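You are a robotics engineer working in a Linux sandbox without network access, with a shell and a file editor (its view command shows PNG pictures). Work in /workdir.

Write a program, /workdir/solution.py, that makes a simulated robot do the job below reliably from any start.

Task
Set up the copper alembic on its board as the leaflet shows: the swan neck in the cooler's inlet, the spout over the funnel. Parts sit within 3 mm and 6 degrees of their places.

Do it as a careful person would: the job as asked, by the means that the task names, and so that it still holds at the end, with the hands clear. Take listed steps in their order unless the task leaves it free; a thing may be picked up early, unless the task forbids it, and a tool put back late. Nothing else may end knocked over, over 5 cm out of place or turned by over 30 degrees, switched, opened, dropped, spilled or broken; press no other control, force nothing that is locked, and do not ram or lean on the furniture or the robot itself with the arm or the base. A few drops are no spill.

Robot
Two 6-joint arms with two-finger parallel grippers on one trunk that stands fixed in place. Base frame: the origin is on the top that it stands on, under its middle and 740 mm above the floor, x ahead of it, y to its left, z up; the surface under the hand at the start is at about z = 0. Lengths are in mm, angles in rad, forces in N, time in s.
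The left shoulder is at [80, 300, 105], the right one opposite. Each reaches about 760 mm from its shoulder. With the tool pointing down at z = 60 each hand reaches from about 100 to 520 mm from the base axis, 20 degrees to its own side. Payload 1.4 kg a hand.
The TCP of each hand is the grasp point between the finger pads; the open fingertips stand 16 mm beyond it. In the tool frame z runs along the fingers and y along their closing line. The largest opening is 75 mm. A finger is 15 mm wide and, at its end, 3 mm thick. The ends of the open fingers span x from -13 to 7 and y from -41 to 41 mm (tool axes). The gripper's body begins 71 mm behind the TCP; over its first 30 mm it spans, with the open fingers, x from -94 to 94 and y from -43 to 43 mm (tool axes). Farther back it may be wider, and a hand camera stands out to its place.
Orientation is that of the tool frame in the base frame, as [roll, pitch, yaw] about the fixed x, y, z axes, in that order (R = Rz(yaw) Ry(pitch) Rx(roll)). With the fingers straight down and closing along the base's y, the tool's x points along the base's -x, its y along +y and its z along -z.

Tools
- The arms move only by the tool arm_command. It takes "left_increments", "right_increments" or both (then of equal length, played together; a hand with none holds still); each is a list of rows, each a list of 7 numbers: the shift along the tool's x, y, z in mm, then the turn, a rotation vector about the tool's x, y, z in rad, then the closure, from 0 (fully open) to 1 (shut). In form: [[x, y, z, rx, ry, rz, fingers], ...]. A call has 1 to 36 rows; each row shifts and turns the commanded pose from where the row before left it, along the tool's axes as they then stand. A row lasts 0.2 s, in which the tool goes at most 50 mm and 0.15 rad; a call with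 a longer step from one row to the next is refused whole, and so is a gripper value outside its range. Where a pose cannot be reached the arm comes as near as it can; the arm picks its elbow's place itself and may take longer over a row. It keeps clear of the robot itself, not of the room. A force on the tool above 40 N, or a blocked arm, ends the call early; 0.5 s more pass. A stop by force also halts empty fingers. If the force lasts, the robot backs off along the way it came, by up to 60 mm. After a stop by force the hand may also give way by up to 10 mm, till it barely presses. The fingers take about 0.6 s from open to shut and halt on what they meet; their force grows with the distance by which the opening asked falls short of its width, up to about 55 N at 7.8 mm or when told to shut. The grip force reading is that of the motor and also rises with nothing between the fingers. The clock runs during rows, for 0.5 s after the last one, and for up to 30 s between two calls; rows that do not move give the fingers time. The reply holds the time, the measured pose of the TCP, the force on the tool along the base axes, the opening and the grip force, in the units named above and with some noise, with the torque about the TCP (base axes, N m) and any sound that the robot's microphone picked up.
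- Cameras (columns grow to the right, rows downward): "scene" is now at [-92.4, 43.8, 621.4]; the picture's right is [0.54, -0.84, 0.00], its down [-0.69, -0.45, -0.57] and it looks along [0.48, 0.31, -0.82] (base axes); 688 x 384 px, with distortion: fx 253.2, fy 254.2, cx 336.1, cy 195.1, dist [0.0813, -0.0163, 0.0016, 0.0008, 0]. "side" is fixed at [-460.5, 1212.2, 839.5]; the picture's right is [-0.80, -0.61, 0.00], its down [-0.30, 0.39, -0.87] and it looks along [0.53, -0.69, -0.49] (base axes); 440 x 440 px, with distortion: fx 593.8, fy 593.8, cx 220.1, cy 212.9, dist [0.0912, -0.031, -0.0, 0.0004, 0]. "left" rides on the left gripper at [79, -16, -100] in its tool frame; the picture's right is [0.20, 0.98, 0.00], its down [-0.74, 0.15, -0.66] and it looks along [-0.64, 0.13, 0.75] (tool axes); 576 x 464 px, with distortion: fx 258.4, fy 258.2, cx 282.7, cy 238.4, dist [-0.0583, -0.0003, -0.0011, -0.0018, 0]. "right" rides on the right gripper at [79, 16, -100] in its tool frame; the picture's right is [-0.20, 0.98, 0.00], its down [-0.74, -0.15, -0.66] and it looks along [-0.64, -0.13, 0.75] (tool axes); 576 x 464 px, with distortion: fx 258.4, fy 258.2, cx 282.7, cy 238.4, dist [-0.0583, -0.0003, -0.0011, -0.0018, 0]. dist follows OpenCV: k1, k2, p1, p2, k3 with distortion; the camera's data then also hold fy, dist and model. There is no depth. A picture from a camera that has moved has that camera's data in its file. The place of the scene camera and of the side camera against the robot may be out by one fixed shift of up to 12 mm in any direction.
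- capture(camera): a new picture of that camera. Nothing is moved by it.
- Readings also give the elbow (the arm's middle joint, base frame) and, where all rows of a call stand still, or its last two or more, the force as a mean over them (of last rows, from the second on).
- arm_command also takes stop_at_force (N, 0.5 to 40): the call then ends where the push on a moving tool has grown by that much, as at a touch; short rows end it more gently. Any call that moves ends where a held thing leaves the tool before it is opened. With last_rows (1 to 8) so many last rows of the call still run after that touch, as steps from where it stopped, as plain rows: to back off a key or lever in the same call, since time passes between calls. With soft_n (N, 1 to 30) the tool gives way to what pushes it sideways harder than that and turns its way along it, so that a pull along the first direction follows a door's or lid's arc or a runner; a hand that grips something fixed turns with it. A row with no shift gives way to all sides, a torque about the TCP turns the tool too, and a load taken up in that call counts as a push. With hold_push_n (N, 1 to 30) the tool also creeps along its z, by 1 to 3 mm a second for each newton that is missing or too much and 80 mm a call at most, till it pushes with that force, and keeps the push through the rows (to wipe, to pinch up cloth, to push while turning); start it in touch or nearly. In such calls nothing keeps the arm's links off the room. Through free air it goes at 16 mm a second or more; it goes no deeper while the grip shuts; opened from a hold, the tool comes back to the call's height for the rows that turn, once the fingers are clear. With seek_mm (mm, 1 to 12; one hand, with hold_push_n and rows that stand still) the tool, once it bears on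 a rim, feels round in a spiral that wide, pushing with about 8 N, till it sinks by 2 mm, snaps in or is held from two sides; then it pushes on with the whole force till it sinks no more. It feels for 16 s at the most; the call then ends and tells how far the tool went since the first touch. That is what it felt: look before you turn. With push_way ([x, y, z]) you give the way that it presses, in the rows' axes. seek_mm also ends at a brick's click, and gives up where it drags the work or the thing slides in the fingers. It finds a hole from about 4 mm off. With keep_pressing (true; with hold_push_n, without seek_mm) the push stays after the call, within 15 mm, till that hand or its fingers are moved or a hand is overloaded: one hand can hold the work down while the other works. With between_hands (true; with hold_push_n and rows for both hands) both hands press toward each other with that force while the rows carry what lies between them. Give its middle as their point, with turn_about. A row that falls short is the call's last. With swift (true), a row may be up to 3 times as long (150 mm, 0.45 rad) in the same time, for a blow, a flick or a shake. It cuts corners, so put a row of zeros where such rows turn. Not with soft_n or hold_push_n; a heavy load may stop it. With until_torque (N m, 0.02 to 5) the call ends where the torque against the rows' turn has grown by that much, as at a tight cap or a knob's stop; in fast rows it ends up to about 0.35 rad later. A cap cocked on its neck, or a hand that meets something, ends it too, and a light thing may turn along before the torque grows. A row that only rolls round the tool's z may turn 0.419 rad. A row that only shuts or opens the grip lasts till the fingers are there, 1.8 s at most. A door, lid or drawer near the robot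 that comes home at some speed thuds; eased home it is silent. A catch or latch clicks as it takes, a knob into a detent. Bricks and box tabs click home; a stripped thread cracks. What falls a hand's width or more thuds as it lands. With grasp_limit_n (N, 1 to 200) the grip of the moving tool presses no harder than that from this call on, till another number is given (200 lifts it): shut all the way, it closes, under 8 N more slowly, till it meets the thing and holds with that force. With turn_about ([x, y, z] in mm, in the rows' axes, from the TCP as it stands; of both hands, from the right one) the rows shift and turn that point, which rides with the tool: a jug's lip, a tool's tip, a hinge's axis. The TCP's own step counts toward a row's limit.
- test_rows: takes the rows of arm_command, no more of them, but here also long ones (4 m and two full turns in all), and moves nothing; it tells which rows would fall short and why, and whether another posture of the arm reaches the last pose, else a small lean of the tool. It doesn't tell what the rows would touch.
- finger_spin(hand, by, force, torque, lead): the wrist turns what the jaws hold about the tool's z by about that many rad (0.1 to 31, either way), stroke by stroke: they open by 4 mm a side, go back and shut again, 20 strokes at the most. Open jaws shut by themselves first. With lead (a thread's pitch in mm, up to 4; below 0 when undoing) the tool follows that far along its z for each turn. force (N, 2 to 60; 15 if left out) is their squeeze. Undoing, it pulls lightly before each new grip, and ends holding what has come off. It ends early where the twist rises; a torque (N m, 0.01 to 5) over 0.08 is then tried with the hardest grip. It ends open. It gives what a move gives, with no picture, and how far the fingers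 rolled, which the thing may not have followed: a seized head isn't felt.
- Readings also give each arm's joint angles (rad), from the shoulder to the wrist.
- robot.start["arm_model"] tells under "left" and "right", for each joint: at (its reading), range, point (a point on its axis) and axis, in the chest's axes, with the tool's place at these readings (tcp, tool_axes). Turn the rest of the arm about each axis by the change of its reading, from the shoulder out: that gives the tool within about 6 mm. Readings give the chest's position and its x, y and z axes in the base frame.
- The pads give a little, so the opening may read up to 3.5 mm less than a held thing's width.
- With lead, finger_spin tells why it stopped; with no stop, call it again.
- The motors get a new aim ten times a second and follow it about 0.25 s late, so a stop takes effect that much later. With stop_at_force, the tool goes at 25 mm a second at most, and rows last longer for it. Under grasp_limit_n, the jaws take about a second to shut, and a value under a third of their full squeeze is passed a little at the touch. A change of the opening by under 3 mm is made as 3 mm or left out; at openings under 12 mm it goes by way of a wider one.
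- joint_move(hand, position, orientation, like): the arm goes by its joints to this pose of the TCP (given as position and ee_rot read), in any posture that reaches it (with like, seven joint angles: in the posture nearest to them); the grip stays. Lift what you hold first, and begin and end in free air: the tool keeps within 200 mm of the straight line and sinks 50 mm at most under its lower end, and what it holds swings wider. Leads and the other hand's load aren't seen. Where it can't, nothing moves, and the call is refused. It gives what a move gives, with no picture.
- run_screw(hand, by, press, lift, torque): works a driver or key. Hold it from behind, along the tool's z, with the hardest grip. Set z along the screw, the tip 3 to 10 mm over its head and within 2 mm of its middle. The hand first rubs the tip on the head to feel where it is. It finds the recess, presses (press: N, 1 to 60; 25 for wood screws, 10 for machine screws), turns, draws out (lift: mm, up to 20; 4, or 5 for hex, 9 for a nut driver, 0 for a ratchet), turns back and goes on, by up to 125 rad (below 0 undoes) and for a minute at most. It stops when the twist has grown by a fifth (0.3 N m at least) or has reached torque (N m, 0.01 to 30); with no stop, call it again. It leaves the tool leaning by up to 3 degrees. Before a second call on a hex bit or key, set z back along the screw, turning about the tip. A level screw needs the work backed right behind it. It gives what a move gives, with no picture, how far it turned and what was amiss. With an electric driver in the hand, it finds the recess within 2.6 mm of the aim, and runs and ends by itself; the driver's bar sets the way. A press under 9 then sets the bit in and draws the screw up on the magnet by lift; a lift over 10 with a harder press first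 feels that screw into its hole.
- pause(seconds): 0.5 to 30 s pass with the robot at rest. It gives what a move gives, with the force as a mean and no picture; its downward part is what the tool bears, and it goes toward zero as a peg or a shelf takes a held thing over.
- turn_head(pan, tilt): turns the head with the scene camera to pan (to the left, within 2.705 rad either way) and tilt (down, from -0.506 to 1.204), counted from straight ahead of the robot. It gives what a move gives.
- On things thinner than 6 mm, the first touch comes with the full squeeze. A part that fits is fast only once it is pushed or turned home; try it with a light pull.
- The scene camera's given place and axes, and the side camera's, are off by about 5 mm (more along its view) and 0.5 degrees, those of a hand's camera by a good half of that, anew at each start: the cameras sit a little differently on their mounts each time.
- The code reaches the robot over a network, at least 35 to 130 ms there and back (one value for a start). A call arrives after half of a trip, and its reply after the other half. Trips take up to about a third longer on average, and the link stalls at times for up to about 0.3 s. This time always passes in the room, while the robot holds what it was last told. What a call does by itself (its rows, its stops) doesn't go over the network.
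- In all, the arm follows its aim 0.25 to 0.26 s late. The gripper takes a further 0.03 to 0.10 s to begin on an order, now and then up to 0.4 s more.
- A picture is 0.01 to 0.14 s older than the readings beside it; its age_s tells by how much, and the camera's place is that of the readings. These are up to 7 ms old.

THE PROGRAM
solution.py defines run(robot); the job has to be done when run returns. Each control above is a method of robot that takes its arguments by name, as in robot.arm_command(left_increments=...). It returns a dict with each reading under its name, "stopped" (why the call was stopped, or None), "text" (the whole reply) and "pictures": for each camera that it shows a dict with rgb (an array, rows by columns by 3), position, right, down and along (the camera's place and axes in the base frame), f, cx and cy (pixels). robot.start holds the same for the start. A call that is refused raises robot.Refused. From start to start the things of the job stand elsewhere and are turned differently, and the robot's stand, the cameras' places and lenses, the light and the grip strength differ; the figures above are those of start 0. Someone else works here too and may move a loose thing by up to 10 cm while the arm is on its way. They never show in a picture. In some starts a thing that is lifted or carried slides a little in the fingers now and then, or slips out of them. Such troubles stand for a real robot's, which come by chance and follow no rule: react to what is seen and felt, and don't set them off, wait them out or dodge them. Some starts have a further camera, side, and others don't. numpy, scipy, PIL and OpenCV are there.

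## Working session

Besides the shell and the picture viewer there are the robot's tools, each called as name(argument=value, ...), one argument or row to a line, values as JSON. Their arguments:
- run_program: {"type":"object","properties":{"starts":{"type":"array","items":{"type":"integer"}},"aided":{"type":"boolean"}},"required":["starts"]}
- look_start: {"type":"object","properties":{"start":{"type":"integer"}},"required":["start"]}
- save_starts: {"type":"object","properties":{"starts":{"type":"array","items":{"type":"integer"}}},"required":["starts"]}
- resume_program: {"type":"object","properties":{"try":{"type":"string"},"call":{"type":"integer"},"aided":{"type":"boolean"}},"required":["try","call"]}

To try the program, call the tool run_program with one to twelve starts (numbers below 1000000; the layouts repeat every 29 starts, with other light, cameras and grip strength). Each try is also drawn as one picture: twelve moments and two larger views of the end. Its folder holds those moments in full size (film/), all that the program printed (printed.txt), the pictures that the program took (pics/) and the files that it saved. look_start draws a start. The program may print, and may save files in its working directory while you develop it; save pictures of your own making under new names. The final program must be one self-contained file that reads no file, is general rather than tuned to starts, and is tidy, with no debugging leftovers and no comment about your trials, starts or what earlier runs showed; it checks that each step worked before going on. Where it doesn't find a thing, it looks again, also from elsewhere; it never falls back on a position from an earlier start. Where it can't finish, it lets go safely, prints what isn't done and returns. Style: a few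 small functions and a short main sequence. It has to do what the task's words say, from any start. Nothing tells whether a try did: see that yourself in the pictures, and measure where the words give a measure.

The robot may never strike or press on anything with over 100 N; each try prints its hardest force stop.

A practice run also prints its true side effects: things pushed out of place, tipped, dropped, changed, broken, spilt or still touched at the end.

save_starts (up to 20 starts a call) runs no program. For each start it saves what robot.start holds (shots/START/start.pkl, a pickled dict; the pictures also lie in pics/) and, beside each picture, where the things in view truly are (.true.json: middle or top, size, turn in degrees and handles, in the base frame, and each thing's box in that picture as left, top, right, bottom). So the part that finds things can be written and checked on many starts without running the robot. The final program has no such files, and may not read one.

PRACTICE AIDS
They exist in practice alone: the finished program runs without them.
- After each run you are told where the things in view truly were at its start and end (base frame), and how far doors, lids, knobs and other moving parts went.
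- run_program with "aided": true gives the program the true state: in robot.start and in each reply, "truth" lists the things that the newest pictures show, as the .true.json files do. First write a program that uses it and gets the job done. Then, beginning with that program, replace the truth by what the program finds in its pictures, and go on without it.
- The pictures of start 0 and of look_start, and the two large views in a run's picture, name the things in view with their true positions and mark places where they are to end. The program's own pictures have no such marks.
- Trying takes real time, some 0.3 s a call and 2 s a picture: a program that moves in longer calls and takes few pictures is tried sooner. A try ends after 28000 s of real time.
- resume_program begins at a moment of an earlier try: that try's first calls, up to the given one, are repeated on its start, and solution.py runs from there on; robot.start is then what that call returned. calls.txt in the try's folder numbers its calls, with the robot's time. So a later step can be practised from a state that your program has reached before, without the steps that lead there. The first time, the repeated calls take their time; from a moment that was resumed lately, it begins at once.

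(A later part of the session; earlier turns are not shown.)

```bash
cd /workdir; cat src/06_fit.py src/07_arm.py
```

```text
# ---------------------------------------------------------------- one estimate of the arms' errors and all poses

UNKNOWNS = 1800
PLAY = np.array([.0012, .001, .001, .002, .002, .003])
ARM_DOUBT = np.r_[6, 3, 3, .008, .016, .016, .025, .012, .016, .05, .03, .07, .001, .001, .004, .005, [.005] * 6]


@dataclass
class Moment:
    """The joint readings and places at one time, and the (camera, place, pose, information) of all that was seen then."""
    state: dict
    sightings: list = field(default_factory=list)

    def relative(self, camera, place):
        """A place's pose in a camera's frame, and how it changes with the unknowns."""
        (camera, camera_slope), (T, slope) = camera.chain(self.state), place.chain(self.state)
        return inv(camera) @ T, adjoint(inv(camera)) @ (slope - camera_slope)


class Estimate:
    """Least squares over all sightings. The joints' play is an unknown of the newest moment alone."""

    def __init__(self):
        self.x, self.doubt, self.used = np.zeros(UNKNOWNS), np.ones(UNKNOWNS), 0
        self.covariance, self.moments = np.eye(UNKNOWNS), []
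        self.old_matrix, self.old_vector = np.zeros((UNKNOWNS, UNKNOWNS)), np.zeros(UNKNOWNS)
        self.play = self.add(np.r_[PLAY, PLAY])

    def add(self, doubt):
        index = np.arange(self.used, self.used + len(doubt))
        if index[-1] >= UNKNOWNS:
            raise Trouble('too many attempts')
        self.used, self.doubt[index], self.covariance[index, index] = index[-1] + 1, doubt, np.square(doubt)
        return index

    def accumulate(self, moment, matrix, vector):
        if not moment.sightings:
            return
        cameras, places, poses, informations = zip(*moment.sightings)
        expected, slopes = zip(*map(moment.relative, cameras, places))
        slope, weight = np.vstack(slopes), block_diag(*informations)
        target = np.concatenate([to_twist(A @ inv(B)) for A, B in zip(poses, expected)]) + slope @ self.x
        if moment is not self.moments[-1]:
            gain = weight @ slope[:, self.play]
            weight = weight - gain @ np.linalg.solve(np.diag(self.doubt[self.play] ** -2) + slope[:, self.play].T @ gain, gain.T)
            slope[:, self.play] = 0
        active = np.flatnonzero(slope.any(0))
        matrix[np.ix_(active, active)] += slope[:, active].T @ weight @ slope[:, active]
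        vector[active] += slope[:, active].T @ weight @ target

    def solve(self):
        while len(self.moments) > 16:
            self.accumulate(self.moments.pop(0), self.old_matrix, self.old_vector)
        n = self.used
        matrix, vector = self.old_matrix[:n, :n] + np.diag(self.doubt[:n] ** -2), self.old_vector[:n].copy()
        for moment in self.moments:
            self.accumulate(moment, matrix, vector)
        self.covariance[:n, :n] = inv(matrix)
        self.x[:n] = self.covariance[:n, :n] @ vector


class Place:
    """A pose on a parent (None for the table), known to within a doubt for each shift and turn of a pivot on it."""

    def __init__(self, estimate, parent, T, doubt, pivot=np.eye(4)):
        self.estimate, self.parent, self.index = estimate, parent, estimate.add(doubt)
        self.start, self.back = T @ pivot, inv(pivot)

    def local(self):
        return self.start @ to_pose(self.estimate.x[self.index]) @ self.back

    def chain(self, state):
        P, slope = self.parent.chain(state) if self.parent else (np.eye(4), np.zeros((6, UNKNOWNS)))
        slope[:, self.index] += adjoint(P @ self.start @ shift(*self.estimate.x[self.index[:3]]))
        return P @ self.local(), slope


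class Head(Place):
    """The scene camera's given pose, with its one unknown shift against the robot."""

    def chain(self, state):
        T, slope = super().chain(state)
        return T @ state['head'], slope


class Tool:
    """An arm's true kinematics: its foot's pose and its joints' offsets, flex and scale are unknowns."""

    def __init__(self, estimate, hand):
        self.estimate, self.hand, self.index, self.foot = estimate, hand, estimate.add(ARM_DOUBT), shift(60, 300 * SIDE[hand])
        self.play = estimate.play[:6] if hand == 'left' else estimate.play[6:]

    def base(self):
        return self.foot @ to_pose(self.estimate.x[self.index[:6]]) @ inv(self.foot)

    def bending(self, q):
        torques = weight_torques(self.hand, links(self.hand, q))[..., None, :]
        spans = (q - (0, .5, 1.3, 1, 1.57, 0))[..., None, :]
        return np.concatenate([np.eye(6) + 0 * spans, np.eye(6)[:, 1:5] * torques, np.eye(6) * spans], -1)

    def error(self, q):
        return self.bending(q) @ self.estimate.x[self.index[6:]] + self.estimate.x[self.play]

    def frames(self, q):
        return self.base() @ links(self.hand, q + self.error(q))

    def readings(self, T):
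        """The joint readings at which the tool is truly at T."""
        if T.size > 1e5:
            halves = np.array_split(T.reshape(-1, 4, 4), 2)
            return np.vstack([self.readings(half) for half in halves]).reshape(*T.shape[:-2], 6)
        true = joint_angles(self.hand, inv(self.base()) @ T)
        return true - self.error(true - self.error(true))

    def chain(self, state):
        q, sign = state[self.hand], -SIDE[self.hand]
        frames = self.frames(q)
        axes = frames[range(6), :3, (2, 1, 1, 1, 0, 2)] * np.c_[[sign, 1, 1, 1, sign, sign]]
        twists = np.c_[np.cross(frames[[0, 1, 2, 3, 4, 4], :3, 3], axes), axes].T
        slope = np.zeros((6, UNKNOWNS))
        slope[:, self.index], slope[:, self.play] = np.c_[adjoint(self.foot), twists @ self.bending(q)], twists
        return frames[5], slope


def tempered(match, body):
    """A match's information, less what the errors of the shape's model take from it."""
    centre = match.T @ shift(*body.middle)
    ray = np.r_[centre[:3, 3], 0, 0, 0]
    blur = max(.15, .001 * norm(ray))
    floor = adjoint(centre) * np.repeat([blur, max(.002, blur / body.radius / 2)], 3)
    floor = floor @ floor.T + np.outer(ray, ray) * (.003 + blur / body.radius / 4) ** 2
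    information = np.linalg.solve(np.eye(6) + match.information @ floor, match.information)
    return (information + information.T) / 2


# ---------------------------------------------------------------- moving an arm

MARGIN, STANDOFF, RETREAT, PARTING = 24., 45., 26., 16.


class Blocked(Trouble):
    """The arm was stopped."""


class NoWay(Trouble):
    """There is no free way for the arm."""


def gaps(points, radii, obstacles, table=0.):
    """The least gap between each row of balls and the table or the (body, pose) pairs, up to 40."""
    gap = np.minimum(points[..., 2] - radii - table, 40)
    reach = np.broadcast_to(radii, gap.shape)
    for body, T in obstacles:
        near = norm(points - apply(T, body.middle)) - reach < body.radius + 40
        if near.any():
            gap[near] = np.minimum(gap[near], body.distance(apply(inv(T), points[near]), 40 + radii.max()) - reach[near])
    return gap.min(-1)


class Arm:
    """Poses are true poses of the tool over the table, as far as the estimate knows them; q are joint readings."""

    def __init__(self, bench, hand):
        self.bench, self.hand, self.tool = bench, hand, Tool(bench.estimate, hand)
        mount = inv(self.reading) @ Picture(bench.robot.start['pictures'][hand]).given
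        self.camera = Place(bench.estimate, self.tool, mount, [3] * 3 + [.005] * 3)
        self.closure, self.load, self.grip, self.shunned = 0., None, None, []

    @property
    def reading(self):
        turn = Rotation.from_euler('xyz', self.bench.readings[self.hand + '_ee_rot'])
        return pose(turn.as_matrix(), self.bench.readings[self.hand + '_position'])

    @property
    def q(self):
        return joint_angles(self.hand, self.reading)

    @property
    def pose(self):
        return self.tool.frames(self.q)[5]

    @property
    def width(self):
        return float(self.bench.readings[self.hand + '_width'])

    @property
    def give(self):
        """How far the joints' friction alone may leave the tool behind its command."""
        return 2 + norm(self.reading[:2, 3] - (60, 300 * SIDE[self.hand])) / 130

    def spans(self, grip):
        return abs(self.width + 1 - grip.width) < 4.5

    def bearing(self, point):
        return np.arctan2(point[1] - 300 * SIDE[self.hand], point[0] - 60)

    def play(self, start, poses, **options):
        """Steps the command through poses given as they read, counted from `start`."""
        rows = [[*to_twist(inv(A) @ B).tolist(), self.closure] for A, B in zip([start, *poses], poses)]
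        for i in range(0, len(rows), 36):
            self.bench.order('arm_command', **{self.hand + '_increments': rows[i:i + 36]}, **options)
            if self.bench.readings['stopped'] or 'out of reach' in self.bench.readings['text']:
                raise Blocked(self.bench.readings['stopped'] or 'the arm fell short')

    def as_read(self, T):
        q = self.tool.readings(T)
        if slack(q) < -.02:
            raise NoWay('out of reach')
        return links(self.hand, q)[5]

    def make_sure_of(self, T):
        """Raises unless the robot says that it can go straight to a pose."""
        row = [*to_twist(inv(self.reading) @ self.as_read(T)).tolist(), self.closure]
        if 'fall short' in self.bench.robot.test_rows(**{self.hand + '_increments': [row]})['text']:
            raise NoWay('the arm cannot take that pose')

    def make_room(self, T):
        """Has the other arm, if it is idle, turn as far aside as this one needs at a pose."""
        other, balls = self.bench.other(self), self.balls(self.tool.readings(T), OPENING)
        stands = [other.q] + [np.r_[turn, PARKED[1:]] for turn in (0, -.7, -1.4)]
        room = [min(MARGIN + 8, *(gaps(*part, other.bodies(q), -np.inf) for part in balls)) for q in stands]
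        if np.argmax(room) and not other.load:
            other.travel(stands[np.argmax(room)])

    @contextmanager
    def trying(self, T):
        """Makes room for a pose, and shuns the postures near it from now on if what is tried there goes wrong."""
        self.shunned.append(self.tool.readings(T))
        self.make_room(T)
        yield
        self.shunned.pop()

    def glide(self, T, step=10., gain=1., **options):
        """Goes straight to a pose, or this share of the way."""
        start = self.reading
        way = to_twist(inv(start) @ self.as_read(T)) * gain
        self.play(start, between(start, start @ to_pose(way), 1 + int(max(norm(way[:3]) / step, norm(way[3:]) / .06))), **options)

    def settle(self, T, tolerance, points):
        """Corrects the joints' friction until these points of the tool are where T has them, or something holds it back."""
        strain = np.zeros(3)
        for _ in range(12):
            before = apply(self.pose, points)
            error = apply(T, points) - before
            miss = norm(error * (1, 1, .5)).max()
            if norm(strain) > 1.5 * self.give or (miss < tolerance and norm(to_twist(inv(self.pose) @ T)[3:]) < .015):
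                return
            gain = 1 if miss > 6 else .7
            self.glide(T, 6, gain)
            strain += (gain * error + before - apply(self.pose, points)).mean(0)

    def over(self, T):
        """Joint readings well above a pose; the tool leans if the wrist cannot keep it as it is."""
        q = self.tool.readings(np.array([shift(z=height) @ T for height in (25, 15, 5, 0)]))
        q[:, 3] = np.clip(q[:, 3], q[:, 3] - .12, HIGHEST[3] - .04)
        return q[np.argmax(slack(q) > .03)]

    def set_fingers(self, width, **options):
        self.closure = float(np.clip(1 - width / OPENING, 0, 1))
        self.play(np.eye(4), [np.eye(4)] * 3, **options)

    def release(self):
        """Opens the fingers a little and draws them straight back until they are clear."""
        self.set_fingers(min(OPENING, self.width + PARTING))
        self.load, stops = None, self.pose @ [shift(z=-RETREAT - farther) for farther in range(0, 60, 10)]
        q = self.tool.readings(stops)
        room = np.minimum(self.clearance(q, self.bench.obstacles(self)), 12)
        free = np.logical_and.accumulate((slack(q) > .03) & (room > room[0] - 2))
        self.glide(stops[np.where(free, room, -np.inf).argmax()], 6)

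    def balls(self, q, width):
        """The centres and radii of balls that cover the arm, and of those that cover the hand."""
        frames, hand = self.tool.frames(q), hand_balls(self.hand, round(width))
        arm = np.concatenate([apply(frames[link], balls[:, :3]) for link, balls in ARM_BALLS.items()], -2)
        return (arm, np.concatenate([balls[:, 3] for balls in ARM_BALLS.values()])), (apply(frames[5], hand[:, :3]), hand[:, 3])

    def clearance(self, q, obstacles, width=None, load=None):
        """The least gap at each row of joint readings; a load is a (body, pose in the hand) pair."""
        if len(q) > 300:
            return np.concatenate([self.clearance(rows, obstacles, width, load) for rows in np.array_split(q, 1 + len(q) // 300)])
        (arm, hand), frames = self.balls(q, self.width if width is None else width), self.tool.frames(q)
        gap = np.min([gaps(*arm, obstacles + TRUNK[:1]), gaps(*hand, obstacles + TRUNK + GUARDS, self.bench.floor),
                      gaps(apply(inv(frames[1]), hand[0]), hand[1], [(ARM_GUARD, shift())], -np.inf)], axis=0)
        if load:
            points = apply(frames[5] @ load[1], load[0].skin)
            gap = np.minimum(gap, gaps(points, np.zeros(1), obstacles + TRUNK))
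        return gap

    def bodies(self, q, width=None):
        """The arm at these joint readings as (body, pose) pairs."""
        frames, width = self.tool.frames(q), round(width or self.width)
        line = [frames[1][:3, 3], frames[2][:3, 3], apply(frames[2], (-62, 0, 0)), frames[3][:3, 3], frames[4][:3, 3]]
        wrist = [apply(frames[3], (-62, 0, 74)), frames[4][:3, 3]]
        return [(Body(Pipe('dark', 50, line), Pipe('dark', 64, line[1:3]), Pipe('dark', 44, wrist)), shift()),
                (hand_body(self.hand), frames[5]), (fingers(width), frames[5])]

    def route(self, goal):
        """Joint readings between which the way is straight and free."""
        start, obstacles = self.q, self.bench.obstacles(self, self.load)
        load = self.load and (self.load.body, self.load.place.local())
        ends = np.array([start, goal])
        room = self.clearance(ends, obstacles, load=load)
        if room[1] < -3:
            raise NoWay('the place is taken')

        def upright(q):
            return (self.tool.frames(q)[5] @ load[1])[:, 2, 2] if load else np.ones(len(q))

        def free(a, b):
            q = np.linspace(a, b, 2 + int(np.abs(b - a).max() / .03))
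            needed = np.minimum(margin, (room - 3 + 50 * norm((q[:, None] - ends)[..., :3])).min(1))
            return (slack(q).min() > min(.1, slack(ends).min() - .01) and upright(q).min() > upright(ends).min() - tipping
                    and (self.clearance(q, obstacles, load=load) > needed).all())

        for margin, tipping in ((MARGIN, .2), (.65 * MARGIN, .5)):
            if way := connection(start, goal, free):
                return shortened(way, free)
        raise NoWay('no free way')

    def travel(self, goal):
        """Goes to joint readings by a free way."""
        way = self.route(goal)
        for a, b in zip(way, way[1:]):
            fine = links(self.hand, np.linspace(a, b, 21))[5]
            steps = np.array([to_twist(inv(A) @ B) for A, B in zip(fine, fine[1:])]) * 20
            count = 2 + int(max(norm(steps[:, :3]).max() / 36, norm(steps[:, 3:]).max() / .11))
            share = np.r_[.25, 1:count, count - .25, count] / count
            self.play(self.reading, links(self.hand, a + np.outer(share, b - a))[5])
            if norm(self.reading[:3, 3] - fine[-1, :3, 3]) > 2 * MARGIN:
                raise Blocked('the arm fell short')


def connection(start, goal, free):
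    """Grows a tree of free ways from either end until they meet; None if they do not."""
    if free(start, goal):
        return [start, goal]
    trees = [[start]], [[goal]]
    for attempt in range(1200):
        if attempt % 2:
            smaller = min(trees, key=len)
            middle, reach = smaller[RANDOM.integers(len(smaller))][-1], .25
        else:
            middle, reach = start + np.clip(RANDOM.uniform(-.3, 1.3), 0, 1) * (goal - start), min(.6, .15 + attempt / 200)
        via = middle + (RANDOM.normal(size=6) - (0, .8, .5, -.8, 0, 0)) * RANDOM.uniform(.03, reach)
        if not free(via, via):
            continue
        nearest = [sorted(tree, key=lambda way: norm(way[-1] - via))[:3] for tree in trees]
        ways = [next((way for way in near if free(way[-1], via)), None) for near in nearest]
        if all(ways):
            return ways[0] + [via] + ways[1][::-1]
        for tree, way in zip(trees, ways):
            tree += [way + [via]] if way else []
    return None


def shortened(way, free):
    for i in range(len(way) - 2, 0, -1):
        if free(way[i - 1], way[i + 1]):
            del way[i]
    return way
```

```bash
cd /workdir; cat src/08_bench.py src/09_find.py
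```

```text
# ---------------------------------------------------------------- what is known of the things, and looking at them

STANDING = np.array([1, 1, .001, .0002, .0002, .012])
SEATED = np.array([.7, .7, .5, .008, .008, .02])
HELD = np.array([.8, .5, .8, .012, .025, .012])
SLIDING = np.array([2, .4, 2, .01, .04, .01])
CONVINCING = .36


class Missing(Trouble):
    """A thing is not where it was last seen."""

    def __init__(self, thing):
        super().__init__(f'the {thing.name} is not seen')
        self.thing = thing


class Thing:
    """Something on the table. Its place is on the table, on another thing or in a hand, or None while it is not known."""

    def __init__(self, name):
        self.name, self.kind, self.body = name, KINDS[name], KINDS[name].body
        self.place = self.wander = self.pivot = self.origin = None
        self.alarms, self.attempts, self.dropped, self.installed = 0, 0, False, False

    def chain(self, state):
        return state[self].chain(state)

    def put(self, estimate, parent, T, doubt, wander, pivot=np.eye(4)):
        """Gives it a new place; `wander` is how far it may shift there between two looks."""
        self.place, self.wander, self.pivot = Place(estimate, parent, T, doubt, pivot), wander, pivot


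@dataclass
class Shot:
    """A picture, its camera and moment, and the robot as (body, pose in the camera's frame) pairs."""
    picture: Picture
    camera: Place
    moment: Moment
    robot: list

    @property
    def pose(self):
        return self.camera.chain(self.moment.state)[0]


class Bench:
    def __init__(self, robot):
        self.robot, self.readings, self.estimate = robot, dict(robot.start), Estimate()
        self.things, self.floor = {name: Thing(name) for name in KINDS}, 0.
        self.arms = [Arm(self, hand) for hand in SIDE]
        head = Head(self.estimate, None, np.eye(4), [7] * 3 + [1e-4] * 3)
        self.camera, self.moment = Place(self.estimate, head, np.eye(4), [4, 4, 7] + [.008] * 3), None

    def order(self, control, **arguments):
        try:
            self.readings, self.moment = getattr(self.robot, control)(**arguments), None
        except self.robot.Refused as refusal:
            raise Blocked(str(refusal)) from refusal

    def known(self):
        return [thing for thing in self.things.values() if thing.place]

    def other(self, arm):
        return self.arms[arm is self.arms[0]]

    def holder(self, thing):
        return next((arm for arm in self.arms if arm.load is thing), None)

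    def state(self):
        return {arm.hand: arm.q for arm in self.arms} | {thing: thing.place for thing in self.known()}

    def pose(self, thing):
        return thing.chain(self.state())[0]

    def bodies(self, *left_out):
        state = self.state()
        return [(thing.body, thing.chain(state)[0]) for thing in self.known() if thing not in left_out]

    def obstacles(self, arm, *left_out):
        return self.bodies(*left_out) + self.other(arm).bodies(self.other(arm).q)

    def robot_from(self, camera, arm=None):
        """The robot as it hides things from a camera at this pose, the scene camera or an arm's."""
        own = [(body, inv(arm.camera.local())) for body in (fingers(round(arm.width, 1)), PALM)] if arm else []
        rest = TRUNK + [part for other in self.arms if other is not arm for part in other.bodies(other.q)]
        return own + [(body, inv(camera) @ T) for body, T in rest if arm or body is not POST]

    def shoot(self, arm=None):
        name, camera = (arm.hand, arm.camera) if arm else ('scene', self.camera)
        picture = Picture(self.robot.capture(camera=name)['pictures'][name])
        if not self.moment:
            self.moment = Moment(self.state())
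            self.estimate.moments.append(self.moment)
            self.estimate.solve()
        self.moment.state.update(self.state() if arm else self.state() | {'head': picture.given})
        return Shot(picture, camera, self.moment, self.robot_from(camera.chain(self.moment.state)[0], arm))

    def hiding(self, shot, *left_out):
        """What may hide a thing in a shot, as (body, pose in the camera's frame) pairs."""
        back = inv(shot.pose)
        return shot.robot + [(body, back @ T) for body, T in self.bodies(*left_out)]

    def learn_mount(self, arm, shot):
        """Finds how the camera sits on the hand from the outlines of the open fingers."""
        def usable(edges):
            return (edges[:, RIM] > 0) & (edges[:, 2] > -35) & (np.abs(edges[:, TANGENT][:, 2]) > .3)

        expected, slope = shot.moment.relative(arm.camera, arm.tool)
        match = track(shot.picture, fingers(OPENING), expected, slope @ self.estimate.covariance @ slope.T, usable=usable)
        if match.quality > .5:
            shot.moment.sightings.append((arm.camera, arm.tool, match.T, tempered(match, fingers(OPENING)) / 4))
            self.estimate.solve()

    def match(self, shot, thing, slip=1):
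        """A thing's fit to a shot, with the pose at which it was expected there and that pose's covariance."""
        expected, slope = shot.moment.relative(shot.camera, thing)
        covariance = slope @ self.estimate.covariance @ slope.T
        swing = np.c_[adjoint(expected @ thing.pivot) * thing.wander * slip, adjoint(expected)[:, 5] * .04 * (thing.kind.twins > 2)]
        return track(shot.picture, thing.body, expected, 2 * covariance + swing @ swing.T, self.hiding(shot, thing)), expected, covariance

    def bears_out(self, shot, thing, match):
        """Whether a fit shows that the thing is there; for a thing with faint edges its colour counts too."""
        return match.quality > CONVINCING or (thing.kind.mirrors and match.quality > .15
                                              and Colours(shot, self.hiding(shot, thing)).share(thing.body, match.T) > .55)

    def loosen(self, shot, thing, slip, turn=np.eye(4)):
        """Forgets how exactly a thing that has shifted sat on its parent."""
        thing.put(self.estimate, thing.place.parent, thing.place.local() @ turn, 2 * slip * thing.wander, thing.wander, inv(turn) @ thing.pivot)
        shot.moment.state[thing] = thing.place

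    def follow_turn(self, shots, thing):
        """Notices if a part has turned about its own axis, which its round outline does not show."""
        turns, scores = spin('z', np.linspace(-.45, .45, 19)), np.zeros(19)
        for shot in shots:
            (match, expected, _), hiding = self.match(shot, thing, 3), self.hiding(shot, thing)
            seen = match.T @ spin('z', heading(inv(match.T) @ expected))
            scores += [detail_evidence(shot.picture, thing.body, seen @ turn, hiding) for turn in turns]
        if scores.max() > max(*scores[8:11], 0) * 1.3 + 6:
            self.loosen(shots[0], thing, 3, turns[scores.argmax()])

    def sight(self, shot, thing, slip=1):
        """Takes a thing's fit to a shot into the estimate; False if it is not there, None if it is not in view."""
        match, expected, covariance = self.match(shot, thing, .3 if self.holder(thing) and slip == 1 else slip)
        for wide in (1, 5) if self.holder(thing) and match.count >= 25 else ():
            wider = self.match(shot, thing, wide)[0] if match.quality < .6 else match
            if wider.quality > match.quality + max(.1, 18 / match.count):
                match, slip = wider, max(slip, wide)
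        if match.count < 25 or not self.bears_out(shot, thing, match):
            return None if match.count < 25 else False
        information = tempered(match, thing.body) / (1 if match.quality > CONVINCING else 16)
        surprise = to_twist(match.T @ inv(expected))
        if surprise @ np.linalg.solve(np.eye(6) + information @ covariance, information) @ surprise > 25:
            self.loosen(shot, thing, slip)
        shot.moment.sightings.append((shot.camera, thing, match.T, information))
        self.estimate.solve()
        return True

    def look(self, arms, things):
        """Looks at things, most closely at the last, with these arms' cameras; raises if one that they should show is not there."""
        for arm in arms:
            if arm.load and not arm.spans(arm.grip):
                raise Missing(arm.load)
        shots = [self.shoot(arm) for arm in arms]
        for thing in things:
            if thing is things[-1] and thing.kind.twins > 2:
                self.follow_turn(shots, thing)
            for slip in (1, 5):
                seen = [self.sight(shot, thing, slip) for shot in shots]
                if any(seen) or False not in seen:
                    break
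            else:
                raise Missing(thing)
        return shots

    def head_shot(self, pan):
        self.order('turn_head', pan=float(pan), tilt=.9)
        return self.shoot()

    def review(self, point):
        """Turns the scene camera toward a point; raises if a loose thing on the table is not at its place."""
        shot = self.head_shot(np.arctan2(point[1], point[0] + 400))
        for thing in self.known():
            if not (thing.place.parent or thing.kind.facing or thing.alarms > 1):
                match = self.match(shot, thing)[0]
                if match.count > 22 and not self.bears_out(shot, thing, match):
                    thing.alarms += 1
                    raise Missing(thing)

    def view(self, arm, points, reach, unlike=(), ignored=(), expected=()):
        """Brings an arm's camera to where it sees these points well, from a direction unlike the given ones.
        Ignored things hide nothing; expected (body, pose) pairs count as if they were there."""
        count, middle, mount = 4000, points.mean(0), arm.camera.local()
        turns = aim(arm.bearing(middle) + RANDOM.uniform(-1.4, 1.4, count), RANDOM.uniform(-.2, 1.7, count)) @ spin('z', RANDOM.uniform(-2, 2, count))
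        distance = reach * RANDOM.uniform(1, 1.5, count) ** 2
        rays = unit(RANDOM.uniform((-.4, -.55, 1), (.4, -.25, 1), (count, 3))) * distance[:, None]
        poses = shift(*middle) @ turns
        poses[:, :3, 3] = np.einsum('nij,nj->ni', poses[:, :3], np.c_[-apply(mount, rays), np.ones(count)])
        q, cameras = arm.tool.readings(poses), poses @ mount
        ways = unit(cameras[:, :3, 3] - middle)
        novelty = np.min([np.sqrt(1 - (ways @ way) ** 2) for way in unlike] + [np.ones(count)], axis=0)
        merit = (slack(q) > .12) * (poses[:, 0, 3] > 40) * novelty * np.sqrt(reach / distance) * np.clip(ways[:, 2] + .5, 0, 1)
        usable = np.argsort(-merit)[:min(400, np.count_nonzero(merit))]
        usable = usable[arm.clearance(q[usable], self.obstacles(arm, arm.load) + list(expected)) > 32][:40]

        def rating(i):
            hiding = self.robot_from(cameras[i], arm) + [(body, inv(cameras[i]) @ T) for body, T in self.bodies(*ignored) + list(expected)]
            return merit[i] * unhidden(apply(inv(cameras[i]), points), hiding, 3).mean() ** 2

        for best in sorted(usable, key=rating, reverse=True)[:3]:
            with suppress(NoWay):
                return arm.travel(q[best])
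        raise NoWay('no place from which to look')
# ---------------------------------------------------------------- finding a thing by its colours and its edges

LOOSELY = np.array([3, 3, 1.5, .04, .04, .1])


def has_fallen(T):
    return lean(T) > .3


def pivot_of(body, T):
    """The frame on a body in which the doubt of its pose is given."""
    return pose(T[:3, :3].T, body.middle) if has_fallen(T) else np.eye(4)


@dataclass
class Guess:
    """A pose on the table, its doubt, what it rests on, and by how many edge points the shots speak for it.
    Its fits are (shot's number, pose in that camera's frame) pairs, best first."""
    T: np.ndarray
    doubt: np.ndarray
    parent: Thing = None
    evidence: float = 0.
    fits: tuple = ()


class Search:
    """The search for one thing in some shots."""

    def __init__(self, bench, thing, shots):
        self.bench, self.thing, self.kind, self.shots = bench, thing, thing.kind, shots
        self.rest = bench.things[self.kind.home[0]] if self.kind.home else None
        self.hiding = [bench.hiding(shot, thing) for shot in shots]
        self.board = bench.things['board']
        grounds = [self.board] if thing.dropped else []
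        self.colours = [Colours(shot, bench.hiding(shot, thing, self.rest, *grounds),
                                [(ground.body, inv(shot.pose) @ bench.pose(ground)) for ground in grounds]) for shot in shots]
        self.layers = {}

    def layer(self, height):
        """How much the shots show each of the thing's tones over each cell of the table, at this height."""
        if height in self.layers:
            return self.layers[height]
        tones = {tone for _, tones in probes(self.thing.body) for tone in tones}
        totals, count = np.zeros((len(tones), *FIELD.shape[:2]), 'f4'), 0
        for shot, colours in zip(self.shots, self.colours):
            cells = apply(inv(shot.pose), FIELD[::4, ::4] + (1.5 * CELL, 1.5 * CELL, height))
            pixels, weight = [cv2.resize(grid.astype('f4'), FIELD.shape[1::-1]) for grid in (shot.picture.project(cells), norm(cells) ** -2)]
            images = [np.float32(1 - .7 * colours.covered), *map(colours.image, tones)]
            shown, *values = [cv2.remap(image, pixels, None, cv2.INTER_LINEAR) for image in images]
            totals, count = totals + np.array(values) * weight * shown, count + weight * shown
        return self.layers.setdefault(height, dict(zip(tones, np.float32((totals + 3e-8) / (count + 1e-7)))))

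    def by_colour(self, stances, on_board):
        """Poses in these stances, on or anywhere round the board, at which the shots show the thing's colours, best first."""
        def share(stance, points, tones):
            cells = np.round(apply(stance, points) / (CELL, CELL, 8)).astype(int)
            return sum(np.roll(self.layer(8 * z)[tone], (-x, -y), (0, 1)) for (x, y, z), tone in zip(cells, tones)) / len(cells)

        best, which, stances = np.zeros(FIELD.shape[:2], 'f4'), np.zeros(FIELD.shape[:2], int), shift(z=BOARD_TOP * on_board) @ stances
        for i, stance in enumerate(stances):
            own, filled, around = [share(stance, *probe) for probe in probes(self.thing.body)]
            score = (own + .1 * filled) * filled ** 2 * around
            best, which = np.maximum(best, score), np.where(score > best, i, which)
        if self.board.place:
            board = self.bench.pose(self.board)
            best *= self.board.body.distance(apply(inv(board), FIELD + (0, 0, 4))) < 0 if on_board else np.abs(FIELD[..., 1] - board[1, 3]) < self.kind.stray
        peaks = np.argwhere((best == cv2.dilate(best, np.ones((7, 7)))) & (best > .005))
        return [shift(*FIELD[x, y]) @ stances[which[x, y]] for x, y in sorted(peaks, key=lambda peak: -best[tuple(peak)])]

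    def has_room(self, T):
        carried = [other for other in self.bench.known() if other.place.parent is self.thing]
        points = apply(T, probes(self.thing.body)[0][0])
        taken = gaps(points[:, None], np.zeros(1), self.bench.bodies(self.thing, self.rest, *carried) + TRUNK, -np.inf) < -2
        return (taken | (points[:, 0] < FIELD[0, 0, 0]) | (points[:, 0] > FIELD[-1, 0, 0])).mean() < .1

    def likely(self):
        """Guesses at the places where the thing was, where it is kept, and where it may have dropped in."""
        bench, thing = self.bench, self.thing
        found = [Guess(bench.pose(thing), 3 * thing.wander, thing.place.parent)] if thing.place else []
        if self.rest and self.rest.place:
            homes = bench.pose(self.rest) @ spin('z', np.array([0, np.pi])) @ self.kind.home[1]
            found += [Guess(T, LOOSELY, self.rest) for T in homes if self.has_room(T)]
        if thing.origin is not None:
            found.append(Guess(seat_of(bench, thing), LOOSELY, bench.things[self.kind.support]))
        return found

    def guesses(self):
        kind, reach, found = self.kind, min(20, 3 + self.thing.body.radius / 8), self.likely()
        stances = kind.stances + (kind.fallen if self.thing.dropped else ())
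        for stance, on_board in product(stances, range(1 + self.thing.dropped)):
            if kind.facing:
                turns = spin('z', np.linspace(-.16, .16, 5))
            elif has_fallen(stance) and lean(stance) < 3.1:
                turns = spin('z', np.arange(24) * np.pi / 12)
            else:
                turns = kind.turns(int(np.clip(kind.body.radius, 36, 72)) // max(kind.symmetry, 1))
            doubt = np.r_[reach, reach, (4, .05, .05) if lean(stance) else STANDING[2:5], .04 if kind.facing else .12]
            spots = filter(self.has_room, self.by_colour(turns @ stance, on_board))
            count, variants = (4, kind.turns(10)) if kind.symmetry == 2 else (6 if kind.support else 10, [shift()])
            found += [Guess(T @ turn, doubt) for T in islice(spots, max(2, count // len(stances))) for turn in variants]
        return found

    def fit(self, i, guess):
        """The evidence of one shot for a guess, and the pose that it shows."""
        shot, body = self.shots[i], self.thing.body
        camera, slope = shot.camera.chain(shot.moment.state)
        slope, swing = adjoint(inv(camera)) @ slope, adjoint(inv(camera) @ guess.T @ pivot_of(body, guess.T)) * guess.doubt
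        covariance = 2 * slope @ self.bench.estimate.covariance @ slope.T + swing @ swing.T
        match = track(shot.picture, body, inv(camera) @ guess.T, covariance, self.hiding[i])
        return match.count * (match.quality * min(1, 2.5 * self.colours[i].share(body, match.T)) - .3), i, match.T

    def weigh(self, guess):
        """The guess with the evidence of the shots that show most of it, moved to where the best of them shows it."""
        def size(i):
            points = apply(inv(self.shots[i].pose) @ guess.T, self.thing.body.skin[::7])
            columns, rows = self.shots[i].picture.project(points[self.shots[i].picture.shows(points)]).astype(int).T
            return (~self.colours[i].covered[rows, columns]).sum() / norm(points.mean(0))

        chosen = sorted(range(len(self.shots)), key=size, reverse=True)[:4]
        fits = sorted((self.fit(i, guess) for i in chosen), key=lambda fit: -fit[0])
        moved = to_twist(inv(guess.T) @ self.shots[fits[0][1]].pose @ fits[0][2]) * (guess.doubt > .01)
        return Guess(guess.T @ to_pose(moved), guess.doubt, guess.parent, sum(fit[0] for fit in fits), [fit[1:] for fit in fits if fit[0] > 0])

    def truly_turned(self, guess):
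        """The guess in the turn that the shape's details bear out, and no surer than that turn is."""
        def evidence(turn, i, seen):
            T = seen @ spin('z', heading(inv(self.shots[i].pose @ seen) @ guess.T)) @ turn
            return detail_evidence(self.shots[i].picture, self.thing.body, T, self.hiding[i])

        count, turns = self.kind.twins, self.kind.turns(self.kind.twins)
        scores = np.array([sum(evidence(turn, *fit) for fit in guess.fits) for turn in turns])
        rival = scores[np.abs(wrap(np.arange(count) - scores.argmax(), count)) > 4 * (count > 8)].max()
        return replace(guess, T=guess.T @ turns[scores.argmax()], evidence=min(guess.evidence, 5 * (scores.max() - rival)))

    def best(self):
        guess = max(map(self.weigh, self.guesses()), key=lambda guess: guess.evidence, default=Guess(None, None))
        return self.truly_turned(guess) if self.kind.twins > 1 and guess.fits else guess

    def least_seen(self):
        """The free spot round the board that the shots show worst."""
        middle = self.bench.pose(self.board)[1, 3] if self.board.place else 0
        spots = RANDOM.uniform((40, middle - 450, 25), (520, middle + 450, 25), (400, 3))
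        spots, seen = spots[gaps(spots[:, None], np.zeros(1), self.bench.bodies() + TRUNK, -np.inf) > 22], 0
        for shot, hiding in zip(self.shots, self.hiding):
            points = apply(inv(shot.pose), spots)
            seen += shot.picture.shows(points) * unhidden(points, hiding, 10) / norm(points) ** 2
        return spots[seen.argmin()]

    def accept(self, guess):
        bench, thing, T = self.bench, self.thing, guess.T
        thing.put(bench.estimate, guess.parent, inv(bench.pose(guess.parent)) @ T if guess.parent else T,
                  np.r_[guess.doubt[:5], .06], STANDING if guess.doubt[2] < .1 else SEATED, pivot_of(thing.body, T))
        for shot in (self.shots[i] for i, _ in guess.fits):
            shot.moment.sightings = [sighting for sighting in shot.moment.sightings if sighting[1] is not thing]
            shot.moment.state.update({other: other.place for other in (thing, guess.parent) if other})
            bench.sight(shot, thing)
```

```bash
cd /workdir; cat src/10_plan.py src/11_handle.py
```

```text
# ---------------------------------------------------------------- choosing a grasp

TILTS, ALL_TILTS, TURNS = np.radians(np.r_[-35:42:7, 42:63:3.5, 63:99:7]), np.radians(np.r_[-180:180:10]), 36
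PAD = np.array([-2.5, 0, 3])


@dataclass
class Plan:
    """An arm, its grip and grasp, and the part's turn about its own axis at the goal. The goal is the seat, unless there is
    a spot: a pose on the table, or in the air if the other hand then takes the part over."""
    merit: float
    arm: Arm
    grip: Grip
    grasp: np.ndarray
    turn: float = 0.
    spot: np.ndarray = None
    then: 'Plan' = None


def seat_of(bench, thing):
    """A part's place: on its support as that stands, drawn a little toward its true place, and turned as the board is."""
    board, kind, true = bench.pose(bench.things['board']), thing.kind, np.zeros(3)
    position = apply(bench.pose(bench.things[kind.support]), kind.seat)
    while kind.support:
        true, kind = true + kind.seat, KINDS[kind.support]
    pull = (apply(board, true) - position) * (1, 1, 0)
    return pose(board[:3, :3], position + unit(pull) * min(norm(pull), .5))


class Grasps:
    """An arm's poses in a part's frame, a row for each grip and tilt and a column for each turn about the part's axis."""

    def __init__(self, bench, arm, thing, grips, poses):
        self.bench, self.arm, self.thing, self.grips = bench, arm, thing, grips
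        self.poses = spin('z', np.arange(TURNS) * 2 * np.pi / TURNS) @ np.array(poses)[:, None]
        self.free, self.steps = np.ones(self.poses.shape[:2], bool), range(0, TURNS, TURNS // (thing.kind.symmetry or TURNS))

    @classmethod
    def possible(cls, bench, arm, thing, fallen=False):
        """All grasps that the part's own shape leaves room for. Of the usual ones, a turn points straight to the seat."""
        seat, kind = seat_of(bench, thing), thing.kind
        straight = spin('z', 0 if fallen else arm.bearing(seat[:3, 3]) - heading(seat))
        ways = product(kind.grips + kind.holds, ALL_TILTS, (0, 6)) if fallen else product(kind.grips, TILTS, (0,))
        rows = [(grip, straight @ shift(0, grip.y, grip.z) @ spin('x', grip.roll) @ aim(0., tilt) @ shift(*-PAD - (0, 0, shallow)))
                for grip, tilt, shallow in ways]
        grasps = cls(bench, arm, thing, *zip(*rows))
        for grip, poses, free in zip(grasps.grips, grasps.poses, grasps.free):
            poses = poses[:TURNS if kind.symmetry else 1]
            pads = [(x, side * grip.width / 2, z) for side in (1, -1) for x, z in ((-2.5, -4), (-2.5, 3), (1, 11), (-9, 3), (6, 3))]
            free &= thing.body.distance(apply(poses, pads)).reshape(-1, 2, 5).min(2).max(1) < 3
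            for width, back in ((grip.width + 8, 0), (grip.opening, 0), (grip.opening, 14), (grip.opening, 28)):
                balls = hand_balls(arm.hand, round(width))
                free &= (thing.body.distance(apply(poses @ shift(z=-back), balls[:, :3]), 36) - balls[:, 3]).min(-1) > 1
        return grasps

    def merits(self, T, rise, standoff):
        """How good each grasp is for taking or leaving the part at pose T; 0 if it is impossible."""
        tools, obstacles, merit = T @ self.poses, self.bench.bodies(self.thing), np.zeros(self.free.shape)
        q = self.arm.tool.readings(np.array([tools, tools @ shift(z=-standoff), shift(z=rise) @ tools]))
        room, (least_room, least_gap) = slack(q).min(0), (.015, .5) if self.arm.load is self.thing else (.04, 2)
        for grip in set(self.grips):
            good = self.free & (room > least_room) & np.array([[other is grip] for other in self.grips])
            if good.any():
                gap = self.arm.clearance(q[:, good].reshape(-1, 6), obstacles, grip.opening).reshape(3, -1)
                gap = np.min([gap[0], gap[1] - 2, gap[2] - 2], axis=0)
                awkward = .5 * np.abs(lean(tools[good] @ spin('y', np.pi)) - .45) + .15 * norm(q[0, good, 4:] - (np.pi / 2, 0))
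                ease = (gap > least_gap) * np.clip(gap / 22, 0, 1) * np.minimum(room[good] / .3, 1)
                merit[good] = grip.merit * np.sqrt(ease) * np.exp(-awkward)
        for shunned in self.arm.shunned:
            merit *= 1 - .85 * np.exp(-(norm(q[0] - shunned) / .4) ** 2)
        return merit

    def turned(self, merit):
        """The merits for each turn that the part's symmetry leaves free."""
        return np.array([np.roll(merit, -step, -1) for step in self.steps])

    def pairing(self, taking, leaving, spot=None):
        """The grasp that serves best at both ends."""
        merit = np.sqrt(taking * self.turned(leaving))
        step, row, column = np.unravel_index(merit.argmax(), merit.shape)
        return Plan(merit.max(), self.arm, self.grips[row], self.poses[row, column], self.steps[step] * 2 * np.pi / TURNS, spot)

    def draw(self, merit, count):
        """Grasps drawn by lot, the better the likelier: their merits, grips and poses."""
        rows, columns = np.divmod(RANDOM.choice(merit.size, count, p=merit.ravel() / merit.sum()), TURNS)
        return merit[rows, columns], np.array(self.grips)[rows], self.poses[rows, columns]


def spare_spots(bench, thing):
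    """Level poses on the table at which a part would stand free between the other things."""
    spread = [bench.pose(other)[1, 3] for other in bench.known() if other.kind.support] + [-250, 100]
    x, y = RANDOM.uniform(140, 480, 300), RANDOM.uniform(min(spread), max(spread), 300)
    poses = np.array([shift(*spot) for spot in zip(x, y)]) @ spin('z', RANDOM.uniform(-np.pi, np.pi, 300))
    shadow = apply(poses, thing.body.skin) * (1, 1, 0) + (0, 0, 15)
    return list(poses[gaps(shadow, np.zeros(1), bench.bodies(thing) + TRUNK, -np.inf) > 28])


def hands_gap(arm, poses, stages, other, other_width):
    """The gap between a hand at these poses in the other's frame and that hand, over some (opening, way back) stages."""
    obstacles = [(hand_body(other.hand), np.eye(4)), (fingers(other_width), np.eye(4))]
    balls = np.vstack([hand_balls(arm.hand, round(width)) - (0, 0, back, 0) for width, back in stages])
    return gaps(apply(poses, balls[:, :3]), balls[:, 3], obstacles, -np.inf)


def meetings(giving, giving_merit, taking, taking_merit, pairs=2000, count=20000):
    """Plans by which one hand holds a part up and the other takes it over."""
    giver, taker, things = giving.arm, taking.arm, giving.bench.bodies(giving.thing)
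    (merit, grips, grasps), (next_merit, next_grips, next_grasps) = giving.draw(giving_merit, pairs), taking.draw(taking_merit, pairs)
    apart, gap = inv(grasps) @ next_grasps, np.zeros(pairs)
    for grip, next_grip in product(set(grips), set(next_grips)):
        these = (grips == grip) & (next_grips == next_grip)
        coming = [(next_grip.opening, STANDOFF), (next_grip.opening, 20), (next_grip.opening, 0), (next_grip.width, 0)]
        going = [(grip.width + PARTING, 0), (grip.width + PARTING, RETREAT)]
        gap[these] = np.minimum(hands_gap(taker, apart[these], coming, giver, grip.width),
                                hands_gap(giver, inv(apart[these]), going, taker, next_grip.width))
    if gap.max() < 4:
        return
    pair = RANDOM.choice(np.flatnonzero(gap >= 4), count)
    tools = aim(-SIDE[giver.hand] * RANDOM.uniform(0, 1.8, count), RANDOM.uniform(.1, 2, count)) @ spin('z', RANDOM.uniform(-2, 2, count))
    tools[:, :3, 3] = RANDOM.uniform((200, -150, 150), (420, 150, 360), (count, 3))
    q = giver.tool.readings(tools[:, None] @ [shift(), shift(z=-RETREAT), shift(z=-2 * RETREAT)])
    next_q = taker.tool.readings((tools @ apart[pair])[:, None] @ [shift(), shift(z=-20), shift(z=-STANDOFF)])
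    room = np.minimum(slack(q).min(1), slack(next_q).min(1))
    merit = np.sqrt(merit * next_merit * np.clip(gap / 12, 0, 1))[pair] * (room > .1) * np.clip(room / .3, 0, 1)
    for i in np.argsort(-merit)[:min(200, np.count_nonzero(merit))]:
        grip, grasp, onward = grips[pair[i]], grasps[pair[i]], Plan(0., taker, next_grips[pair[i]], next_grasps[pair[i]])
        if (taker.clearance(next_q[i], giver.bodies(q[i, 0], grip.width), onward.grip.opening).min() > 3
                and giver.clearance(q[i], things, grip.width, (giving.thing.body, inv(grasp))).min() > MARGIN
                and taker.clearance(next_q[i], things, onward.grip.opening).min() > MARGIN):
            yield Plan(.4 * merit[i], giver, grip, grasp, 0., tools[i] @ inv(grasp), onward)


def plan_carry(bench, thing, spots=()):
    """The best way to bring a part to its seat, or else to a spot or to the other hand, from where there is a good way."""
    def rated(choices, *where):
        return [grasps.merits(*where) for grasps in choices]

    def best(choices, taking, leaving, spot=None):
        return max((grasps.pairing(*ends, spot) for grasps, *ends in zip(choices, taking, leaving)), key=lambda plan: plan.merit)

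    holder, goal = bench.holder(thing), (seat_of(bench, thing), thing.kind.depth + 7, RETREAT)
    now = later = [Grasps.possible(bench, arm, thing) for arm in bench.arms]
    if holder:
        now = [Grasps(bench, holder, thing, [holder.grip], [inv(thing.place.local())])]
    elif has_fallen(bench.pose(thing)):
        now = [Grasps.possible(bench, arm, thing, fallen=True) for arm in bench.arms]
    here, seat = [np.eye(1, TURNS)] if holder else rated(now, bench.pose(thing), thing.kind.depth + 14, STANDOFF), rated(later, *goal)
    plan = best(now, here, seat if now is later else rated(now, *goal))
    enough = (.17 if holder else .44) * (np.max(here) * np.max(seat)) ** .25
    spare = [spot @ stance for stance in thing.kind.stances[:1] for spot in spare_spots(bench, thing)]
    for spot in [*spots, *spare[:30 if holder or now is later else 4]]:
        if plan.merit >= enough:
            break
        there = rated(later, spot, 30, STANDOFF)
        first = best(now, here, there if now is later else rated(now, spot, 30, RETREAT), spot)
        first.merit = .55 * np.sqrt(first.merit * best(later, there, seat).merit)
        plan = max(plan, first, key=lambda plan: plan.merit)
    for giving, merit in zip(now, here):
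        other = giving.arm is bench.arms[0]
        onward = np.maximum(later[other].turned(seat[other]).max(0), .1 * later[other].free * np.max(seat, axis=(0, 2))[:, None])
        if plan.merit < enough / 2 and merit.any() and onward.any():
            plan = max([plan, *islice(meetings(giving, merit, later[other], onward), 1)], key=lambda plan: plan.merit)
    if not plan.merit:
        raise NoWay(f'no grasp brings the {thing.name} to its place')
    return plan
# ---------------------------------------------------------------- taking a part and setting it down

def approach(bench, thing, plan):
    """Brings the open fingers round a part, looking at it on the way."""
    arm, planned, giver = plan.arm, bench.pose(thing), bench.holder(thing)

    def tool(back):
        return bench.pose(thing) @ plan.grasp @ shift(z=-back)

    arm.set_fingers(plan.grip.opening)
    farther = arm.tool.readings(np.array([tool(STANDOFF + extra) for extra in (20, 40, 60)]))
    free = (slack(farther) > .08) & (arm.clearance(farther, bench.obstacles(arm)) > 12)
    arm.travel(arm.tool.readings(tool(STANDOFF + 20 * free.cumprod().sum())))
    bench.review(planned[:3, 3])
    arm.make_sure_of(tool(0))
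    for back in (STANDOFF, 20, 0)[not free[0]:]:
        bench.look([giver, arm] if giver else [arm], [thing])
        if norm(apply(bench.pose(thing), thing.body.middle) - apply(planned, thing.body.middle)) > 12:
            raise Trouble(f'the {thing.name} needs another grasp')
        arm.glide(tool(back), 7)
        arm.settle(tool(back), .8 + back / 20, [PAD])


def take(bench, thing, plan):
    """Grips a part and lifts it, or has the other hand let go of it."""
    arm, pad, giver = plan.arm, shift(*PAD), bench.holder(thing)
    with arm.trying(bench.pose(thing) @ plan.grasp):
        approach(bench, thing, plan)
        offset = to_twist(inv(arm.pose @ pad) @ bench.pose(thing) @ plan.grasp @ pad) * (1, 0, 1, 0, 1, 1)
        if norm(offset[:3]) > 5:
            raise Blocked('the fingers did not get there')
        arm.set_fingers(0, grasp_limit_n=thing.kind.squeeze)
        if not arm.spans(plan.grip):
            arm.set_fingers(plan.grip.opening)
            raise Missing(thing)
    arm.load, arm.grip, thing.origin = thing, plan.grip, thing.origin if giver else bench.pose(thing)
    thing.put(bench.estimate, arm.tool, pad @ to_pose(offset) @ inv(plan.grasp @ pad), HELD, SLIDING, plan.grasp @ pad)
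    if giver:
        giver.release()
    else:
        arm.glide(shift(z=thing.kind.depth + 14) @ arm.pose, 5)
    bench.look([arm], [thing])


class Landing:
    """A held part on its way down to its seat, or to a spot on the table."""

    def __init__(self, bench, plan):
        self.bench, self.plan, self.arm, self.thing = bench, plan, plan.arm, plan.arm.load
        self.support = bench.things[self.thing.kind.support] if plan.spot is None else None
        self.depth, self.watchers, self.stalls = self.thing.kind.depth, [self.arm], 0

    def goal(self):
        return (seat_of(self.bench, self.thing) if self.support else self.plan.spot) @ spin('z', self.plan.turn)

    def tool(self, height):
        return shift(z=height) @ self.goal() @ inv(self.thing.place.local())

    def feet(self):
        return apply(self.thing.place.local(), self.thing.kind.feet)

    def offset(self):
        """How far the part's feet are to the side of their places, and how high above them."""
        error = apply(self.arm.pose, self.feet()) - apply(self.tool(0), self.feet())
        return norm(error[:, :2]).max(), error[:, 2].mean()

    def look(self):
        below = [self.bench.things['board'], self.support] if self.support else []
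        self.bench.look(self.watchers, [*dict.fromkeys(below), self.thing])

    def blind_ways(self):
        return [self.goal()[:3, :3] @ way for way in self.thing.kind.blind]

    def call_watcher(self):
        """Has the other hand's camera look on from the side, if it can get there."""
        watcher, body, T = self.bench.other(self.arm), self.thing.body, shift(z=self.depth) @ self.goal()
        lows = [skin[skin[:, 2] < self.depth + 14] for skin in (shape.skin(4) for shape in body.shapes)]
        points = apply(T, np.vstack([RANDOM.choice(low, 24) for low in lows if len(low)]))
        own_way = unit(self.arm.camera.chain(self.bench.state())[0][:3, 3] - points.mean(0))
        stops = self.arm.tool.readings(np.array([self.tool(0), self.tool(0) @ shift(z=-RETREAT)]))
        with suppress(NoWay):
            self.bench.view(watcher, points, 130 + np.ptp(points, axis=0).max() / 2, [own_way, *self.blind_ways()],
                            [self.thing, self.support], [(body, T)] + [part for q in stops for part in self.arm.bodies(q)])
            self.watchers.append(watcher)

    def lower(self, target):
        """Goes down to this height in short steps. If it is held up before, it eases off, and presses a little harder next time."""
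        height, lag, limit = self.offset()[1], 0., self.arm.give + 1.5 * self.stalls
        while height > target + .4 and lag < limit:
            step = min(height - target, 2.5 if height > self.depth - 3 else 5)
            self.arm.glide(shift(z=-step) @ between(self.arm.pose, self.tool(height), 2)[0], 2)
            lag, height = max(0, .9 * lag + step - height + self.offset()[1]), self.offset()[1]
        if lag >= limit:
            self.arm.glide(shift(z=lag / 2) @ self.arm.pose)
            self.stalls = min(self.stalls + 1, 3)

    def steer(self):
        """Lines the part up over its place by sight and lowers it in."""
        for attempt in range(10):
            self.look()
            side, height = self.offset()
            allowed = 6 if self.goal()[2, 3] < 3 else .7 + attempt / 10 if height > self.depth - 2 else 3.5
            if height > self.depth + 8 or side > allowed:
                self.arm.settle(self.tool(self.depth + 4), .4, self.feet())
            elif height > 3:
                self.lower(1.5)
            else:
                return self.arm.settle(self.tool(.6), .4, self.feet())
        raise Trouble(f'the {self.thing.name} does not go in')

    def let_go(self):
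        bench, arm, thing = self.bench, self.arm, self.thing
        local = inv(bench.pose(self.support)) @ bench.pose(thing) if self.support else bench.pose(thing)
        thing.put(bench.estimate, self.support, shift(z=-min(self.offset()[1], 4)) @ local, 2 * SEATED, SEATED)
        arm.release()

    def check(self):
        """Looks at the part as it stands; if its turn is hard to see, also from where that shows best."""
        bench, thing = self.bench, self.thing
        self.look()
        for arm in (self.arm, bench.other(self.arm)) if self.support and thing.kind.blind else ():
            with suppress(NoWay):
                bench.view(arm, apply(bench.pose(thing), thing.body.details.skin), 110, self.blind_ways())
                shot, = bench.look([arm], [bench.things['board'], thing])
                if detail_evidence(shot.picture, thing.body, inv(shot.pose) @ bench.pose(thing), bench.hiding(shot, thing)) < 2:
                    raise Missing(thing)
                return


def set_down(bench, plan):
    landing = Landing(bench, plan)
    with plan.arm.trying(landing.tool(0)):
        plan.arm.travel(plan.arm.over(landing.tool(landing.depth + 7)))
        plan.arm.make_sure_of(landing.tool(0))
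        if landing.support:
            landing.call_watcher()
        landing.steer()
    landing.let_go()
    landing.check()


def hand_over(bench, plan):
    thing, T = plan.arm.load, plan.spot @ plan.grasp
    with plan.arm.trying(T):
        plan.arm.travel(plan.arm.tool.readings(T))
    bench.look([plan.arm], [thing])
    take(bench, thing, plan.then)


def find_in_hand(bench, arm):
    """Looks for a part that has swung or rolled far between the fingers; tells whether it was found."""
    thing, shot, pad, back = arm.load, bench.shoot(arm), shift(*PAD), inv(arm.camera.local())
    held, swing = inv(pad) @ thing.place.local(), adjoint(back @ pad) * (6, 2, 6, .12, .15, .08)
    level = np.r_[0, 0, 0, unit(np.cross((0, 1, 0), held[:3, 2]))]
    poses = [pad @ spin('y', pitch) @ to_pose(level * roll) @ held for pitch, roll in product(np.r_[-4:5] * .35, np.r_[-3:4] * .52)]
    matches = [track(shot.picture, thing.body, back @ T, swing @ swing.T, shot.robot) for T in poses]
    best = max(matches, key=lambda match: match.count * (match.quality - .3))
    if best.quality > .45:
        thing.put(bench.estimate, arm.tool, inv(back) @ best.T, 2 * HELD, SLIDING, inv(best.T) @ back @ pad)
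        arm.grip = replace(arm.grip, width=arm.width + 1)
    return best.quality > .45


def lay_down(bench, arm, count=600):
    """Lowers a part that is held amiss onto a free spot of the table, by feel, and lets it go."""
    thing, held, obstacles = arm.load, arm.load.place.local(), bench.obstacles(arm, arm.load)
    spots = RANDOM.choice(spare_spots(bench, thing) or [thing.origin], count)[:, :3, 3]
    tools = aim(arm.bearing(spots.T), RANDOM.uniform(0, 1.3, count)) @ spin('z', RANDOM.uniform(-1.6, 1.6, count))
    points = apply(tools @ held, thing.body.skin[::3])
    tools[:, :3, 3] = spots - np.c_[points[..., :2].mean(1), points[..., 2].min(1)]
    q = arm.tool.readings(np.array([tools, shift(z=50) @ tools]))
    room = np.minimum(arm.clearance(q[1], obstacles), gaps(points + tools[:, None, :3, 3], np.zeros(1), obstacles + TRUNK, -np.inf))
    best = np.argmax((slack(q).min(0) > .1) * (arm.clearance(q[0], obstacles) > 3) * room * np.exp(-lean(tools @ held) / 2))
    arm.travel(q[1, best])
    with suppress(Blocked):
        arm.glide(tools[best], 4, stop_at_force=8)
    thing.put(bench.estimate, None, bench.pose(thing), 2 * SEATED, SEATED)
    thing.dropped = True
    arm.release()


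def back_off(bench, arm):
    """Gets a hand out of a tight place: straight up with a load, else along its fingers."""
    load = arm.load and (arm.load.body, arm.load.place.local())
    if arm.clearance(arm.q[None], bench.obstacles(arm, arm.load), load=load) < 8:
        with suppress(Trouble):
            arm.glide(shift(z=arm.load.kind.depth + 7) @ arm.pose if load else arm.pose @ shift(z=-RETREAT), 5)
```

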